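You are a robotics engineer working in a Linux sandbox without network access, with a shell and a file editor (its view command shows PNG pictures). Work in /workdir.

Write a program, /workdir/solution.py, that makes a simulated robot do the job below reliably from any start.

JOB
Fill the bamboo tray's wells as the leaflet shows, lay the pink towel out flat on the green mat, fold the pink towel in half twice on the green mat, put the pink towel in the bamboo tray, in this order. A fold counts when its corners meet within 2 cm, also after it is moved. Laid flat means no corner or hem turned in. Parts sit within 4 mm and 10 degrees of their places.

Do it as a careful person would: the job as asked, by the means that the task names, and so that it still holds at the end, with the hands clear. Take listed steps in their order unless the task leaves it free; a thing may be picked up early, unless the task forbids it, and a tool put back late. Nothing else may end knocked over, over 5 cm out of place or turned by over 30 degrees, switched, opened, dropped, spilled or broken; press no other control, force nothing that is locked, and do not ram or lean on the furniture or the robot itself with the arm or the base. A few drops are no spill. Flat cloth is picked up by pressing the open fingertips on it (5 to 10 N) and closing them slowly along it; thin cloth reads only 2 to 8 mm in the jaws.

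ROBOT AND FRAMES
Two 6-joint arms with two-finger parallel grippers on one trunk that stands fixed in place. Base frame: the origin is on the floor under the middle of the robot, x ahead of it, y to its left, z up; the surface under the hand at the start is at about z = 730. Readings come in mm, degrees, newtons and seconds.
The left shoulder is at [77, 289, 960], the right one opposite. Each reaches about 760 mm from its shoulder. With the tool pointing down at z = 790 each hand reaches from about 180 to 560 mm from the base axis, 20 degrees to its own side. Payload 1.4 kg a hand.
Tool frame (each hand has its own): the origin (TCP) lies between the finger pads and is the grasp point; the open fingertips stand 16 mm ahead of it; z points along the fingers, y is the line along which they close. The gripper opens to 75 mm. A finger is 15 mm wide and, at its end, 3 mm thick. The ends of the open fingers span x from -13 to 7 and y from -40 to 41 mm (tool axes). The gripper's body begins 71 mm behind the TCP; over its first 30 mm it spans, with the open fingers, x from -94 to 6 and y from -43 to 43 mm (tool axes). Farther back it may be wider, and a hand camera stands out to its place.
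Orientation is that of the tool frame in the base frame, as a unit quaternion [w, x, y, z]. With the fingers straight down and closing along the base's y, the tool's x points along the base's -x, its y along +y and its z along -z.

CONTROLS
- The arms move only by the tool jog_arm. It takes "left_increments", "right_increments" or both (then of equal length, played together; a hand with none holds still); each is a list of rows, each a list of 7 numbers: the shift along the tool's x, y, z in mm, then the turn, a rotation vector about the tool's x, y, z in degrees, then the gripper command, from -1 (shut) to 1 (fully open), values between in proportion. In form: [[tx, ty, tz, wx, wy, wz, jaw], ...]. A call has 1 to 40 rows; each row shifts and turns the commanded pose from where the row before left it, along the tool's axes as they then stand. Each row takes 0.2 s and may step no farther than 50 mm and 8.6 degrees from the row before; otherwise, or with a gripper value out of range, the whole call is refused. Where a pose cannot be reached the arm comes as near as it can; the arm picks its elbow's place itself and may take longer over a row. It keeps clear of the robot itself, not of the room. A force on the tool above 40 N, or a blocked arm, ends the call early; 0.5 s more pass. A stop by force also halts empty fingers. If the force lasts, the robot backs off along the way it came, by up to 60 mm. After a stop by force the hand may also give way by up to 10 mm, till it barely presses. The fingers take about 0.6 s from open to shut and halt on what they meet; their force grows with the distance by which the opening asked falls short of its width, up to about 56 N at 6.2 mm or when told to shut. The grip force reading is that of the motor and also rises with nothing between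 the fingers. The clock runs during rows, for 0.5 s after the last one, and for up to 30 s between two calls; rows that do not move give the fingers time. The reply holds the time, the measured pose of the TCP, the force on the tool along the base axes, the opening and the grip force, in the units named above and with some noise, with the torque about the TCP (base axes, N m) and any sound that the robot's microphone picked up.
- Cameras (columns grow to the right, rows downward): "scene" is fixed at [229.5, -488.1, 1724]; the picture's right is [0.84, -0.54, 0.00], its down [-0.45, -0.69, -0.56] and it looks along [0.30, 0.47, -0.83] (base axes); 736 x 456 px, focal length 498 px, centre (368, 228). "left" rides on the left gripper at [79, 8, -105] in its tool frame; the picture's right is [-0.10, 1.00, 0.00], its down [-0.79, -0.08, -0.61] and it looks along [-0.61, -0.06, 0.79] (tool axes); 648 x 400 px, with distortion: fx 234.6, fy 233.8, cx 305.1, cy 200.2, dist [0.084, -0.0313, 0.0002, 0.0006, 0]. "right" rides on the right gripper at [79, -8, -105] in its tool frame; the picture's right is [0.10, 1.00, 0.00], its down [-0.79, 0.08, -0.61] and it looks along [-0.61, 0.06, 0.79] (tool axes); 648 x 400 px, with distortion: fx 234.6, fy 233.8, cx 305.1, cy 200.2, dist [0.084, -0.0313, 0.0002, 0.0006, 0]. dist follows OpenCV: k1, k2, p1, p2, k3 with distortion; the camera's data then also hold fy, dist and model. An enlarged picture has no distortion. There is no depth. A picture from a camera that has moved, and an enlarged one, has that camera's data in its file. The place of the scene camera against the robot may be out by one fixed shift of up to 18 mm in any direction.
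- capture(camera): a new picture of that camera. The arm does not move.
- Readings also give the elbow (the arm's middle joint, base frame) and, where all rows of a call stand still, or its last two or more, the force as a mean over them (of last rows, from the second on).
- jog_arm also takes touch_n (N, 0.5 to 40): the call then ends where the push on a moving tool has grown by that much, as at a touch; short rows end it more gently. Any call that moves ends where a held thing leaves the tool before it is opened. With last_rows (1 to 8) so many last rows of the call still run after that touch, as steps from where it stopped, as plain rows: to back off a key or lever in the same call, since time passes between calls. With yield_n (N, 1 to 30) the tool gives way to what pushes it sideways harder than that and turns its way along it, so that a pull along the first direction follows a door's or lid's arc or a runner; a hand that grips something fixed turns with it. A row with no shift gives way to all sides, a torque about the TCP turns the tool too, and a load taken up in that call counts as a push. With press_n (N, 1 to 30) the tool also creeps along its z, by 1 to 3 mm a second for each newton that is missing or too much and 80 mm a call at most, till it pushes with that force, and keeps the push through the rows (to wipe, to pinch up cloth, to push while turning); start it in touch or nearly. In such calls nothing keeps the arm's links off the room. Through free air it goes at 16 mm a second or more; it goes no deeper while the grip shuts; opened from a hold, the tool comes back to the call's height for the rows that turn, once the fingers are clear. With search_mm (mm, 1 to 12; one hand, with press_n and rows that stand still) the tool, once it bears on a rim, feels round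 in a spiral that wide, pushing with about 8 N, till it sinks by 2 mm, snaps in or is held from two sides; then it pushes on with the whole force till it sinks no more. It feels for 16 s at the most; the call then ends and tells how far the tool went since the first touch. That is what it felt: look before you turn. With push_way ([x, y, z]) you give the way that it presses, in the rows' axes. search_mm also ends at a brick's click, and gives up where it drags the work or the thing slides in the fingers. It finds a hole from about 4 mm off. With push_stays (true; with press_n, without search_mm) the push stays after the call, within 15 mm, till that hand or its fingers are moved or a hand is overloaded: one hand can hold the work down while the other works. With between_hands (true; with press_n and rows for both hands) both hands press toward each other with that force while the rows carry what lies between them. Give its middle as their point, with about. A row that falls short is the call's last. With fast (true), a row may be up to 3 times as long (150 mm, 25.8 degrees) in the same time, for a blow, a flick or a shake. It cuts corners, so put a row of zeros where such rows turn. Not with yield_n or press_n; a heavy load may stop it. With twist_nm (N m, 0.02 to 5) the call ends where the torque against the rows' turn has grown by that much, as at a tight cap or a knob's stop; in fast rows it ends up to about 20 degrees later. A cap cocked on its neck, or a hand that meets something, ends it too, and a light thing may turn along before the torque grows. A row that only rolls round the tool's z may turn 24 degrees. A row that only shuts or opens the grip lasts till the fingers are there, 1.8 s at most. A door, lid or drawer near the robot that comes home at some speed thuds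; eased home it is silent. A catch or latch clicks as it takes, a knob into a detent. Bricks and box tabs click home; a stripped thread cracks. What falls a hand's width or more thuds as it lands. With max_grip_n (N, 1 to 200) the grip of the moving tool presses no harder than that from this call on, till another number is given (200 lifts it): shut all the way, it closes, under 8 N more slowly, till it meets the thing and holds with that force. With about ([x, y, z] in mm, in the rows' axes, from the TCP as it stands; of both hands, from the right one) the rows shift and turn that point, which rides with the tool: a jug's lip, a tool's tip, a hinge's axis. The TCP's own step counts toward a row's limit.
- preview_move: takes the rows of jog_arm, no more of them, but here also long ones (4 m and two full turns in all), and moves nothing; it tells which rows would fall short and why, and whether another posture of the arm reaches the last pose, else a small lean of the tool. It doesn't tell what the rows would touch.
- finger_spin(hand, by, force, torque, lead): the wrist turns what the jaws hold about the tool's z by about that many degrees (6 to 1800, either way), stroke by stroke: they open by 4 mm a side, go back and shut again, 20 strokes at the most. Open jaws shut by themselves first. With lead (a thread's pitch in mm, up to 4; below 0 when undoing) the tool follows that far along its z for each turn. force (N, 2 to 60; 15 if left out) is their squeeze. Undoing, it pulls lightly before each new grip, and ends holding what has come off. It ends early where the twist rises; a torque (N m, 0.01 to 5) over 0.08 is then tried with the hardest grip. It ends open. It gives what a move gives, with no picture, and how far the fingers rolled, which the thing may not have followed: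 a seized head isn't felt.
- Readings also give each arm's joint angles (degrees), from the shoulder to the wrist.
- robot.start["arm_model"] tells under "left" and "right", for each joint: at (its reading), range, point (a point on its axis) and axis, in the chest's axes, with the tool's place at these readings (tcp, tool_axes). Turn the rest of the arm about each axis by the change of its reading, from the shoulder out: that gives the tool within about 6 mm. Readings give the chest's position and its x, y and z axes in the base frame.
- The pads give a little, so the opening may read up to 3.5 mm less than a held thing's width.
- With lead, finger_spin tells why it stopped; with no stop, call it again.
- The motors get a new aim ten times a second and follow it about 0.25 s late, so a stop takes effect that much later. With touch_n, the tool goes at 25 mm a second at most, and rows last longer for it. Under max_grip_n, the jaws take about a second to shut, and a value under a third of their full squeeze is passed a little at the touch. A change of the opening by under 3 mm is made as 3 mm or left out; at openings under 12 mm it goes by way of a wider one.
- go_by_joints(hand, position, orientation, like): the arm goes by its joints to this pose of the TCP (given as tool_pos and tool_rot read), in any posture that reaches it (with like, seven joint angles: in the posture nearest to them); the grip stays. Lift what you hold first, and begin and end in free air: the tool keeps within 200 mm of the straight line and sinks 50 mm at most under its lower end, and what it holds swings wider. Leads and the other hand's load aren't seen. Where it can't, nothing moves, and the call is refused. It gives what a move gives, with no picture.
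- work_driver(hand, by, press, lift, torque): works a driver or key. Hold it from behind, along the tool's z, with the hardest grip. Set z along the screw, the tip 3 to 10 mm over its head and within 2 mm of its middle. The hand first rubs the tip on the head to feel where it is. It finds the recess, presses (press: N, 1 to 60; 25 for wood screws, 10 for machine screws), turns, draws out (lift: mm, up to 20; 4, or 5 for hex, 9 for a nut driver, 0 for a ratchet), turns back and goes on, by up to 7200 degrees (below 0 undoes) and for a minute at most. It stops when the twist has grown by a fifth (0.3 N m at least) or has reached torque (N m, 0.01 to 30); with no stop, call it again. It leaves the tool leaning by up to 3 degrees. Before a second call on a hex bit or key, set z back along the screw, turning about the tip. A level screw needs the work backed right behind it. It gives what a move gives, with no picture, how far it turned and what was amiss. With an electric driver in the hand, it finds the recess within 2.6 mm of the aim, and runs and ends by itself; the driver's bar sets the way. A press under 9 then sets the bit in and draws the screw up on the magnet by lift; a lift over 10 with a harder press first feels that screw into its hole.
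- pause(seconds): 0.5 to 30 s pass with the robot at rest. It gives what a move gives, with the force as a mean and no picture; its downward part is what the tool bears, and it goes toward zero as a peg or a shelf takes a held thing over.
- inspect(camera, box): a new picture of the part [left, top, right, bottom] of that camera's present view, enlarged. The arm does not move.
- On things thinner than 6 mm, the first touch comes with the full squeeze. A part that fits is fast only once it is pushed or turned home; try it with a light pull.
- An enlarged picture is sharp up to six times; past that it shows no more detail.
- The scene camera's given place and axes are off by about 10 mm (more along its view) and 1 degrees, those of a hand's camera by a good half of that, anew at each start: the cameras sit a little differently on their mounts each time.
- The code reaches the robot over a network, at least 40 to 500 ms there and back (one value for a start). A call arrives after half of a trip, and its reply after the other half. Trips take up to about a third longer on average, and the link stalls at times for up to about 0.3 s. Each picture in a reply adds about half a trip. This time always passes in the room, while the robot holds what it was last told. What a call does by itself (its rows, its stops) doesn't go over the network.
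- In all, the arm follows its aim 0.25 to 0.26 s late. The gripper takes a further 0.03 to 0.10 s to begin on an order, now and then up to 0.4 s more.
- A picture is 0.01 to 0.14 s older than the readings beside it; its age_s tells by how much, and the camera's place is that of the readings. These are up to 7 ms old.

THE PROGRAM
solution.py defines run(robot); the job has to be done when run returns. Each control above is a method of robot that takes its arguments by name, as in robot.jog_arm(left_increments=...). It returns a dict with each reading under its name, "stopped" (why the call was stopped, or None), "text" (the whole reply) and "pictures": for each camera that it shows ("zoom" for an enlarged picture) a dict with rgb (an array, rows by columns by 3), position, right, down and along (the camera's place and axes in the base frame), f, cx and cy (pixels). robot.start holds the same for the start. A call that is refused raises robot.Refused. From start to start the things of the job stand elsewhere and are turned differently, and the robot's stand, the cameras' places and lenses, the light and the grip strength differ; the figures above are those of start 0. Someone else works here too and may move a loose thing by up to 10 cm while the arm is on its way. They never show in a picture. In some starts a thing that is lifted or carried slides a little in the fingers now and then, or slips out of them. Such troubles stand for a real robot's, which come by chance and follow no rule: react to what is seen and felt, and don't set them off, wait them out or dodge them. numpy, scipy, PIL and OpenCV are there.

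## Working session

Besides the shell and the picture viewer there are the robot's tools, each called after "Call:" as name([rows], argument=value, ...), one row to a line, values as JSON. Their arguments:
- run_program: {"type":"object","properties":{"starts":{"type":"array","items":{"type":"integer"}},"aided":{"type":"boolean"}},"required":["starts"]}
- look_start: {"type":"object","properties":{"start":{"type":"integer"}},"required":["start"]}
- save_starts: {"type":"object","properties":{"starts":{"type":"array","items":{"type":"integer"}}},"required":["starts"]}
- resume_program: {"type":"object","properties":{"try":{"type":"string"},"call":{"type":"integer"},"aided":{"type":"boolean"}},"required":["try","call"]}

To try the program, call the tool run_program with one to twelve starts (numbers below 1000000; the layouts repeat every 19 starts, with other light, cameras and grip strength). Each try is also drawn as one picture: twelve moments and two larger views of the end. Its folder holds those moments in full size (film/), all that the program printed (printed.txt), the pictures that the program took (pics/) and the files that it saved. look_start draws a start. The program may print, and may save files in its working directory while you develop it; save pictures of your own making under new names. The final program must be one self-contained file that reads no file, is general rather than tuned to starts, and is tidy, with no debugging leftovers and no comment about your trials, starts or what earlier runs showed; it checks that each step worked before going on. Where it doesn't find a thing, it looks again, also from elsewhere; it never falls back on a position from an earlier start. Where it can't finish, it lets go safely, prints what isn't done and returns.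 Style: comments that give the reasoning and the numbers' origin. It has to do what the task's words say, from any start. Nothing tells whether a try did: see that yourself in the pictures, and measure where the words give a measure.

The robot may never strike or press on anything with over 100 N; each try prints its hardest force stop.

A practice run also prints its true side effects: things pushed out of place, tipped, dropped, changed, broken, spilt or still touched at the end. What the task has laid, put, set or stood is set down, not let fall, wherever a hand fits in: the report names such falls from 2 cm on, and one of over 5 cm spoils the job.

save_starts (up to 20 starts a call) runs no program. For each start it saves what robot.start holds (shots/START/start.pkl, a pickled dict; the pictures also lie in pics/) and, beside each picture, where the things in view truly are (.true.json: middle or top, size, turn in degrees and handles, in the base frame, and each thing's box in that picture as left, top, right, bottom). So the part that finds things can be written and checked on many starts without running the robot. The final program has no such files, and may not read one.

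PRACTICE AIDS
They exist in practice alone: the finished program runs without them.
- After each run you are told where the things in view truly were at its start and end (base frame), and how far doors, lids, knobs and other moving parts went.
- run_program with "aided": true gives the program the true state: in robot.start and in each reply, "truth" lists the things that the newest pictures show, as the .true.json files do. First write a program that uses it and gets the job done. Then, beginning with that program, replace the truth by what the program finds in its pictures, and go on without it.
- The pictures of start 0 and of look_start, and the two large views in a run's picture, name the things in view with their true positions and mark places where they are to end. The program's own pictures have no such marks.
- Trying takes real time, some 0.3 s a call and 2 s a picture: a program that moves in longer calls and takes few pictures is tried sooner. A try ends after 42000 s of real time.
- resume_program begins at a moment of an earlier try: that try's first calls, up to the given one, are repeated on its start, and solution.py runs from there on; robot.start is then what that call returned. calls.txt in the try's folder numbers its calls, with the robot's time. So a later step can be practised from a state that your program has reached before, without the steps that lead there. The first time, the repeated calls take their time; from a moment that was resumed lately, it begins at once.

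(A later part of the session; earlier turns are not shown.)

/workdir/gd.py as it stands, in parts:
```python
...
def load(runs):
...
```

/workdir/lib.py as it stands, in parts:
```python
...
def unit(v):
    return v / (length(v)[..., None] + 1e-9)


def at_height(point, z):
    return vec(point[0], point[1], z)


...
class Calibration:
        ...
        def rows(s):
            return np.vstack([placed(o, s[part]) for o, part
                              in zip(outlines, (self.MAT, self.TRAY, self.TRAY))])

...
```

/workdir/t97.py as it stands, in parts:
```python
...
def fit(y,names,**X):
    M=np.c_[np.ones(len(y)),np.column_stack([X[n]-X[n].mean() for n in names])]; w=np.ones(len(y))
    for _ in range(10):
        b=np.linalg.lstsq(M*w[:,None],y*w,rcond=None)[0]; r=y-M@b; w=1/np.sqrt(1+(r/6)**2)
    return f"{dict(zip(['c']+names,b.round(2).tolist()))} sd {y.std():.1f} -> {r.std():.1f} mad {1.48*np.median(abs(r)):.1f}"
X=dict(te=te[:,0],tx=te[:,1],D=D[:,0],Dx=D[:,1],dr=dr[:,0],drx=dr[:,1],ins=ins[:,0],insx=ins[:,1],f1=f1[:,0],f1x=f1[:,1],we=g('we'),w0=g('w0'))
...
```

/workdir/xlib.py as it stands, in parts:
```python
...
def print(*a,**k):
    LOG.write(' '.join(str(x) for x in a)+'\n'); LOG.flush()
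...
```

```bash
cd /workdir; python qs.py 108 | cut -c1-330; grep -h -E " END drag" runs/108_*/log.txt | cut -c1-170 | sed 's/array//g'
```

```text
8_124 36 T 58 O 115* |F 6,-6 8,-7 d11 |U 5,-6 -3,1 11,0 m14 g15.5 |B 6,-7 -9,-2 10,-2 m19 |T -4,-10 1,-11 17,-13 m21 g17.7 ! 26 ! 30 ! 26 ! 29 ! 26 ! 26
8_126 32 T 55 O 106 O 116* |F -6,9 3,-6 d12 |U -1,-7 10,5 -11,6 m21 g22.7 ||undo3.5 41 I 105 O 114* |F -1,-7 3,-5 BACK3.8 d5 |U -4,-8 5,-14 -79,-3 m84 g0.5 |B -4,-8 4,-15 -18,-17 m24
8_129 30 T 55 O 110 O 116* |F -7,10 4,-8 d4 |U -152,-56 2,-8 1,-1 m162 ||undo3.5 46 I 90 O 112 112 I 114* |F 1,-9 5,-9 d12 |U 0,-9 12,1 -8,2 m20 g19.8
8_131 33 T 63 O 115* |F 2,-5 5,-1 BACK4.0 d5 |U 1,-5 0,-5 -10,-4 m11 g12.1 |B 0,-4 -1,-5 -14,-7 m16 |T 3,15 -2,-5 -9,-7 m25 g8.1 ! 26 ! 27 ! 27 ! 25 ! 26
8_133 35 T 58 O 108 I 112* |F -3,-13 1,-7 BACK4.3 d4 |U -5,-13 -50,-18 -29,-17 m53 g29.7 ||undo5.1 60 I 112* |F 0,-8 -2,-10 d5 |U -2,-9 16,-7 -1,-4 m18 g17.6 |B -3,-10 16,-9 -2,-4 m18 |T 12,-5 17,-9 6,-16 m19 g29.4
8_136 33 T 63 O 115* |F 3,-7 6,-7 BACK3.8 d11 |U -6,-8 12,-4 -16,-4 m28 g28.5 ||undo3.1 54 55 O 67 O(27,100) 64 63 H 48 I 56 I(27,100) 57 I(27,100) 53 H 51 H 58 O
8_137 33 T 64 O 113* |F 3,-5 6,-2 BACK4.1 d6 |U -1,-7 1,-10 -17,-14 m22 g19.1 ||undo3.1 58 I 113 O 110* |F -5,11 4,-7 BACK4.1 d13 |U 0,-9 13,-3 -46,2 m59 g47.8 ||undo4.1 56 I 114* |F 3,-10 -1,-7 d19 |U -6,-7 7,-7 -15,-8 m22 g24.0
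8_138 34 T 58 O 117* |F -6,8 4,-6 d9 |U 3,-6 11,-2 -2,-1 m13 g14.3 |B 4,-6 11,-4 -5,-4 m15 |T -5,-6 10,-14 -7,-17 m18 g18.5 T 27 H 47 H 62 O 72 O(100,100) 68 I 115 O 115* |F -1,-7 2,-7 d14 |U -4,-7 8,4 -14,5 m22 g22.5
8_139 33 T 57 O(75,27) 110 I 113* |F -1,-17 4,-10 BACK4.0 d4 |U -7,-16 -9,-18 -24,-17 m29 g29.8 ||undo3.2 41 I 114 O 115* |F 3,-3 -1,-9 BACK4.0 d9 |U -3,-8 -17,-15 1,-11 m23 g18.1 |B -3,-8 -21,-19 1,-11 m28 |B -18,-41 -3,-11 3,-28 m44 |T -22,-25 -13,-14 -14,-43 m45
8_140 31 T 66 O 115* |F 2,-7 6,-6 d5 |U 2,-7 5,-2 -16,-12 m23 g20.9 ||undo3.5 57 I 113* |F 1,-6 2,-10 d8 |U 1,-10 11,-11 -5,-9 m16 g15.9 |B 2,-11 11,-12 -5,-10 m16 |T -6,-16 -1,-20 -12,-23 m26 g12.7 ! 25 ! 25
8_141 34 T 63 O 115* I 113* I 111* |F 2,22 -3,-9 d12 |U -4,-8 4,-5 -17,8 m25 g25.0 ||undo4.0 48 I 115* |F 2,-12 -2,-10 BACK4.4 d6 |U -10,-11 7,-9 -16,-11 m23 g24.6 T 30 H 49 O 78 H 44 O 72 H
8_142 29 T 56 O 114* |F 0,-7 4,-4 BACK4.1 d7 |U -4,-9 -2,-14 -23,-14 m26 g21.9 ||undo3.5 44 I 89 O 114* |F 2,-4 -2,-7 d15 |U -2,-7 3,-6 -7,-6 m10 g10.2 |B -2,-8 -18,-10 1,-7 m21 |T 0,-10 -10,-29 -3,-20 m31
#120 227s END drag 11.3 w 8.2 seen-guess [9.9 1. ] swing 2.0 true-seen [([-11.,  13.]), ([-6.,  6.])]
#149 292s END drag 11.5 w 5.9 seen-guess [7.  2.7] swing 2.5 true-seen [([-6.,  7.]), ([-8.,  1.])]
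#315 619s END drag 4.8 w 6.1 seen-guess [11.2  2.6] swing 1.2 true-seen [([-0., 12.]), ([-5.,  4.])]
#143 308s END drag 4.0 w 5.8 seen-guess [17.1 -0. ] swing 0.7 true-seen [([-11.,  10.]), ([-8.,  2.])]
#342 726s END drag 11.7 w 7.8 seen-guess [ 5.3 -4.4] swing 4.4 true-seen [([-6., 14.]), ([-5.,  5.])]
#136 263s END drag 4.7 w 7.2 seen-guess [14.3  5.7] swing -1.1 true-seen [([-6.,  6.]), ([-5.,  1.])]
#164 331s END drag 4.1 w 6.6 seen-guess [12.3  0.6] swing -1.6 true-seen [([-4., 13.]), ([-9.,  1.])]
#295 609s END drag 4.6 w 7.8 seen-guess [15.8 -0.5] swing 3.4 true-seen [([-7., 11.]), ([-9.,  1.])]
#140 272s END drag 11.4 w 7.0 seen-guess [ 9.4 -2.3] swing -0.4 true-seen [([-1.,  9.]), ([-8.,  1.])]
#134 252s END drag 6.4 w 6.0 seen-guess [14.  -1.5] swing -1.7 true-seen [([-5.,  9.]), ([-6.,  3.])]
#289 554s END drag 13.1 w 6.2 seen-guess [11.7 -5.4] swing 3.2 true-seen [([-5., 13.]), ([-5.,  5.])]
#421 830s END drag 18.7 w 7.9 seen-guess [ 3.3 -3.9] swing 1.4 true-seen [([-1., 11.]), ([-6.,  4.])]
#115 220s END drag 9.3 w 7.6 seen-guess [15.   0.5] swing 2.6 true-seen [([-8.,  7.]), ([-6.,  1.])]
#388 837s END drag 14.1 w 6.0 seen-guess [ 5.6 -4.8] swing 2.4 true-seen [([-4.,  8.]), ([-8.,  2.])]
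#165 346s END drag 3.5 w 5.8 seen-guess [19.2 -0.9] swing 0.8 true-seen [([ 1., 16.]), ([-6.,  1.])]
#316 659s END drag 8.8 w 7.2 seen-guess [10.6 -2.1] swing -0.8 true-seen [([-2., 10.]), ([-5.,  2.])]
#120 218s END drag 4.7 w 5.4 seen-guess [13.5  2.7] swing 0.3 true-seen [([-9.,  9.]), ([-7.,  1.])]
#230 449s END drag 8.4 w 8.1 seen-guess [10.8 -2.2] swing 2.8 true-seen [([-6., 12.]), ([-5.,  2.])]
#178 432s END drag 12.2 w 6.8 seen-guess [ 3.4 -4.8] swing 3.6 true-seen [([-3.,  8.]), ([-8.,  0.])]
#315 779s END drag 5.5 w 8.4 seen-guess [12.8 -3.6] swing -2.1 true-seen [([-1., 11.]), ([-10.,  -0.])]
#136 277s END drag 7.3 w 7.5 seen-guess [12.6 -3.5] swing -0.2 true-seen [([-3., 12.]), ([-5.,  4.])]
#267 572s END drag 14.9 w 7.2 seen-guess [ 5.4 -7. ] swing 3.4 true-seen [([-4., 10.]), ([-6.,  4.])]
```

```bash
cd /workdir && cp flips.pkl flips_old.pkl && python fl.py 108 && python t92.py 108 | cut -c1-150; grep -c "" runs/108_*/log.txt | head -0; grep -h -E "TROUBLE|unreachable|BACK" runs/108_*/log.txt | cut -c1-120 | sort | uniq -c | sort -rn | head -30
```

```text
22
108_139  dr9/0/-5 in3 13,56 in4 37,51 s3 38,35,7 s4 37,41,3 tz5 w6.0,5.8 te -199,60 L3 -9,-18 L4 -24,-17
108_126  dr9/0/-4 in3 24,43 in4 36,57 s3 27,36,16 s4 38,42,3 tz6 w6.2,6.1 te -196,53 L3 5,-14 L4 -79,-6
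108_133  dr10/0/-4 in3 15,45 in4 43,49 s3 14,49,14 s4 42,39,15 tz4 w7.0,6.6 te -191,58 L3 -50,-19 L4 -29,-18
108_129  dr11/-0/-4 in3 27,50 in4 34,40 s3 19,48,5 s4 24,41,3 tz7 w7.0,5.8 te -199,55 L3 1,-1 L4 -151,-59
108_133  dr11/0/-1 in3 32,53 in4 32,45 s3 35,46,11 s4 25,47,3 tz5 w7.8,7.8 te -196,58 L3 16,-7 L4 -1,-4
108_140  dr11/-0/-5 in3 25,55 in4 31,49 s3 28,34,28 s4 9,53,9 tz5 w5.4,5.4 te -198,59 L3 5,-2 L4 -16,-11
108_140  dr11/-0/-2 in3 30,53 in4 31,47 s3 36,44,12 s4 30,39,3 tz6 w8.1,8.1 te -197,61 L3 11,-11 L4 -5,-9
108_131  dr12/0/-4 in3 32,47 in4 35,54 s3 35,43,23 s4 36,46,12 tz7 w9.5,7.2 te -200,53 L3 -0,-5 L4 -10,-4
108_142  dr14/-0/-5 in3 35,36 in4 37,54 s3 33,30,22 s4 40,41,19 tz5 w8.1,7.5 te -195,51 L3 -1,-14 L4 -22,-15
108_138  dr14/0/-1 in3 24,53 in4 30,45 s3 28,47,9 s4 27,45,3 tz7 w8.8,7.6 te -200,59 L3 11,-2 L4 -2,-1
108_137  dr15/-0/-8 in3 28,41 in4 32,60 s3 39,35,22 s4 42,41,9 tz6 w6.5,6.0 te -196,56 L3 1,-10 L4 -17,-14
108_129  dr15/-0/-7 in3 29,54 in4 34,45 s3 17,50,12 s4 16,45,4 tz6 w8.1,7.8 te -189,61 L3 12,1 L4 -8,2
108_141  dr15/-0/-4 in3 36,47 in4 26,44 s3 35,41,9 s4 28,37,6 tz5 w8.8,8.4 te -190,60 L3 7,-9 L4 -16,-11
108_124  dr16/-0/-4 in3 25,49 in4 33,42 s3 26,41,12 s4 21,39,3 tz8 w8.8,8.2 te -195,52 L3 11,-0 L4 -3,1
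108_139  dr16/1/-3 in3 31,53 in4 34,59 s3 25,45,14 s4 25,53,3 tz5 w8.0,7.2 te -192,62 L3 1,-11 L4 -17,-15
108_141  dr17/0/-4 in3 34,53 in4 32,31 s3 28,48,3 s4 17,33,2 tz7 w7.7,6.8 te -186,59 L3 4,-5 L4 -17,8
108_126  dr17/-0/-7 in3 28,50 in4 34,41 s3 23,44,17 s4 15,45,3 tz7 w6.1,5.9 te -189,56 L3 10,5 L4 -11,6
108_136  dr18/-0/-2 in3 36,48 in4 26,45 s3 34,44,10 s4 20,46,6 tz7 w8.0,7.0 te -189,59 L3 12,-4 L4 -16,-4
108_138  dr18/-0/-5 in3 31,51 in4 33,45 s3 12,49,8 s4 9,47,3 tz5 w6.5,6.0 te -187,61 L3 8,4 L4 -14,5
108_137  dr19/0/-5 in3 26,52 in4 31,46 s3 23,37,9 s4 11,45,12 tz6 w6.7,6.2 te -196,58 L3 13,-3 L4 -46,3
108_142  dr22/0/-7 in3 29,56 in4 31,52 s3 37,29,24 s4 30,35,9 tz6 w7.5,7.2 te -188,61 L3 3,-6 L4 -7,-6
108_137  dr22/0/-2 in3 26,55 in4 29,45 s3 32,49,12 s4 29,39,3 tz7 w8.2,7.9 te -186,63 L3 7,-7 L4 -15,-8
      1 #64 139s unreachable right [572.6 155.8 746. ] 0
      1 #295 624s BACK 4.0
      1 #294 580s BACK 3.8
      1 #293 730s BACK 4.4
      1 #285 565s TROUBLE no hand can reach a corner of the towel
      1 #281 556s TROUBLE no hand can reach a corner of the towel
      1 #271 681s unreachable right [438.8 140.2 747. ] 0
      1 #269 518s BACK 4.1
      1 #202 405s TROUBLE no hand can reach a corner of the towel
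      1 #198 398s TROUBLE no hand can reach a corner of the towel
      1 #194 392s TROUBLE no hand can reach a corner of the towel
      1 #192 367s TROUBLE no hand can reach a corner of the towel
      1 #190 385s TROUBLE no hand can reach a corner of the towel
      1 #188 361s TROUBLE no hand can reach a corner of the towel
      1 #186 377s TROUBLE no hand can reach a corner of the towel
      1 #184 354s TROUBLE no hand can reach a corner of the towel
      1 #180 347s TROUBLE no hand can reach a corner of the towel
      1 #176 340s TROUBLE no hand can reach a corner of the towel
      1 #172 332s TROUBLE no hand can reach a corner of the towel
      1 #157 380s unreachable right [438.6 143.1 747. ] 0
      1 #145 304s BACK 4.0
      1 #143 294s BACK 4.3
      1 #119 234s BACK 3.8
      1 #117 231s BACK 4.0
      1 #115 230s BACK 4.1
      1 #114 214s BACK 4.1
```

```bash
cd /workdir && python fl.py 095 101 102 104 105 106 108 && cat > t99.py <<'E'
import pickle,numpy as np,itertools,sys
from lib import *
import matplotlib; matplotlib.use('Agg'); import matplotlib.pyplot as plt
np.set_printoptions(suppress=True,linewidth=200,precision=2)
R=pickle.load(open('flips.pkl','rb')); rows=[]
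for d in R:
    B,S,E,U=(d[k][d['idx']] for k in 'BSEU'); al=unit(at_height(B[0]+B[1]-B[2]-B[3],0)); A=np.stack([al,np.cross(al,Z)]).T
    m=lambda P:(P[:2]@A).mean(0)
    q=(U-U[0])@A
    if d['back'] or abs(q[3,0]-q[2,0])>30 or abs(q[1]).max()>20 or abs((B[2]-B[3])@A).max()>14 or q[3,2-2]>q[2,0] or abs(q[2]).max()>40: continue
    rows.append(dict(run=int(d['run'][:3]),S=q[1,0]+q[2,0]-q[3,0],late=(m(U)-m(E))[0],drag=(m(B)-m(E))[0],in3=((d['t0']-B[2])@A)[0],in4=((d['t0']-B[3])@A)[0],x3=((d['t0']-B[2])@A)[1],we=d['we'],w0=d['w0'],L3=q[2,0],c=(q[2,0]+q[3,0])/2,S0=((B[1]-B[0]+B[3]-B[2])@A)[0],s=((S[2]-S[3])@A)[0]))
X={k:np.array([r[k] for r in rows]) for k in rows[0]}
def fit(y,names):
    M=np.c_[np.ones(len(y)),np.column_stack([X[n]-X[n].mean() for n in names])]; w=np.ones(len(y))
    for _ in range(10):
        b=np.linalg.lstsq(M*w[:,None],y*w,rcond=None)[0]; r=y-M@b; w=1/np.sqrt(1+(r/6)**2)
    se=r.std()*np.sqrt(np.diag(np.linalg.inv(M.T@M)))
    return ' '.join(f'{n} {x:.2f}±{e:.2f}' for n,x,e in zip(['c']+names,b,se))+f" sd {y.std():.1f} -> {r.std():.1f}"
X['new']=1.0*(X['run']==108)
print(len(rows))
for names in(['late'],['drag'],['late','drag'],['late','drag','new'],['late','drag','in3','in4','new'],['late','drag','in3','in4','we','x3','S0','s','new'],['late','c','new']): print(fit(X['S'],names))
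fig,ax=plt.subplots(1,3,figsize=(15,4.6))
for a,k in zip(ax,('late','drag','in4')):
    for r in sorted(set(X['run'])): m=X['run']==r; a.scatter(X[k][m],X['S'][m],label=r,s=25)
    a.set_xlabel(k); a.grid()
ax[0].legend(); plt.tight_layout(); plt.savefig('v/a.png',dpi=80)
E
python t99.py
```

```text
135Traceback (most recent call last):
  File "/workdir/t99.py", line 3, in <module>
    import matplotlib; matplotlib.use('Agg'); import matplotlib.pyplot as plt
    ^^^^^^^^^^^^^^^^^
ModuleNotFoundError: No module named 'matplotlib'
```

View /workdir/v/a.png

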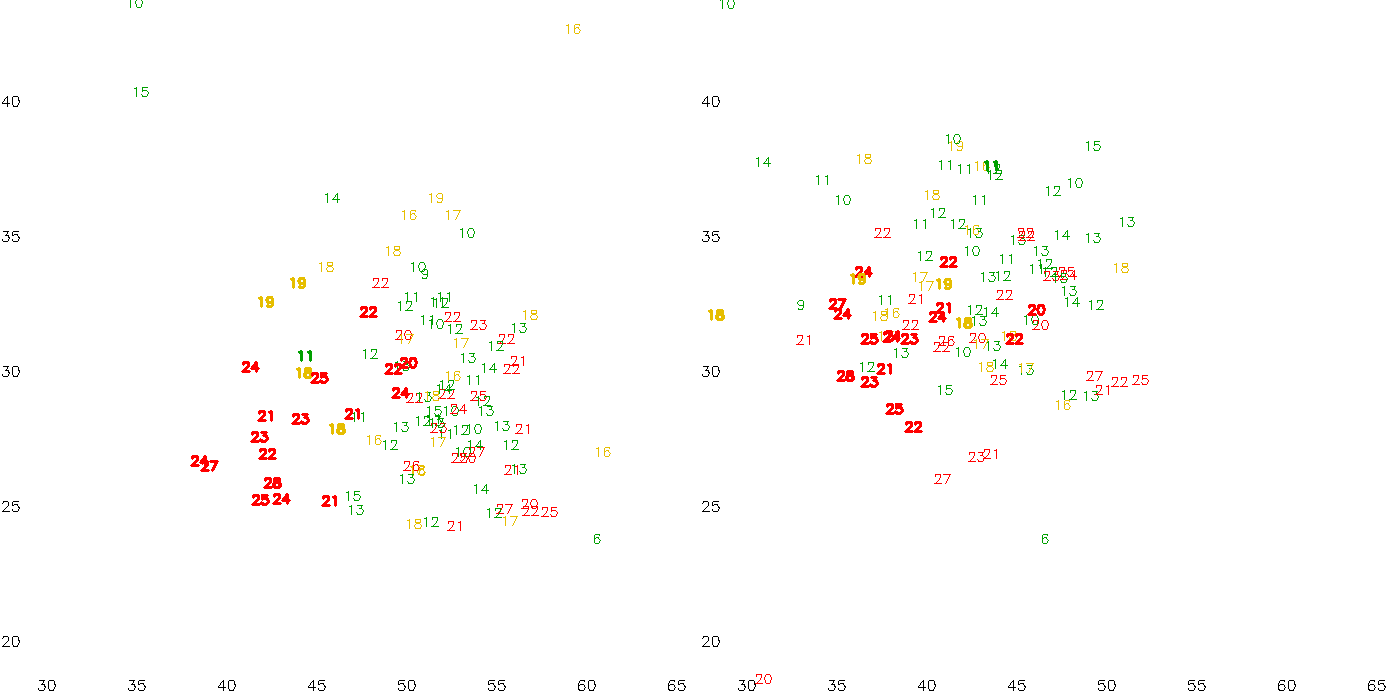

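```bash
cd /workdir && ls && wc -l p*.py
```

```text
build.py
cm.py
cv.py
dev.py
devhead.py
exp.py
exp_flat1.py
exp_flip.py
exp_fold.py
exp_hem.py
exp_lay.py
exp_open.py
exp_prev.py
exp_put.py
exp_put2.py
exp_samp.py
exphead.py
exphead_104.txt
fit0.py
fl.py
flips.pkl
flips_old.pkl
gate.pkl
gd.py
heaps.pkl
kv.py
last
layouts.pkl
lg
lib.py
montage.py
mv.py
off.py
old_exphead.txt
old_p5.txt
p0_doc.py
p1_base.py
p2_see.py
p3_move.py
p4_104.txt
p4_parts.py
p5_104.txt
p5_towel.py
p6_094.txt
p6_095.txt
p6_101.txt
p6_102.txt
p6_103.txt
p6_104.txt
p6_105.txt
p6_106.txt
p6_cloth.py
p9_run.py
pics
poses.pkl
poses13.pkl
ps.py
qs.py
queue.txt
runs
shots
show.py
sol_082_dev.py
solution.py
start0
t1.py
t10.py
t11.py
t12.py
t13.py
t14.py
t15.py
t16.py
t17.py
t18.py
t19.py
t2.py
t20.py
t21.py
t22.py
t23.py
t24.py
t25.py
t26.py
t27.py
t28.py
t29.py
t3.py
t30.py
t31.py
t32.py
t33.py
t34.py
t35.py
t36.py
t37.py
t38.py
t39.py
t4.py
t40.py
t41.py
t42.py
t43.py
t44.py
t45.py
t46.py
t47.py
t48.py
t49.py
t5.py
t50.py
t51.py
t52.py
t53.py
t54.py
t55.py
t56.py
t57.py
t58.py
t59.py
t6.py
t60.py
t61.py
t62.py
t63.py
t64.py
t65.py
t66.py
t67.py
t68.py
t69.py
t7.py
t70.py
t71.py
t72.py
t73.py
t74.py
t75.py
t76.py
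t77.py
t78.py
t79.py
t8.py
t80.py
t81.py
t82.py
t83.py
t84.py
t85.py
t86.py
t87.py
t88.py
t89.py
t9.py
t90.py
t91.py
t92.py
t93.py
t94.py
t95.py
t96.py
t97.py
t98.py
t99.py
t_stats.py
tipf.pkl
v
xlib.py
     7 p0_doc.py
   144 p1_base.py
   492 p2_see.py
   402 p3_move.py
   515 p4_parts.py
   265 p5_towel.py
   682 p6_cloth.py
    28 p9_run.py
    14 ps.py
  2549 total
```

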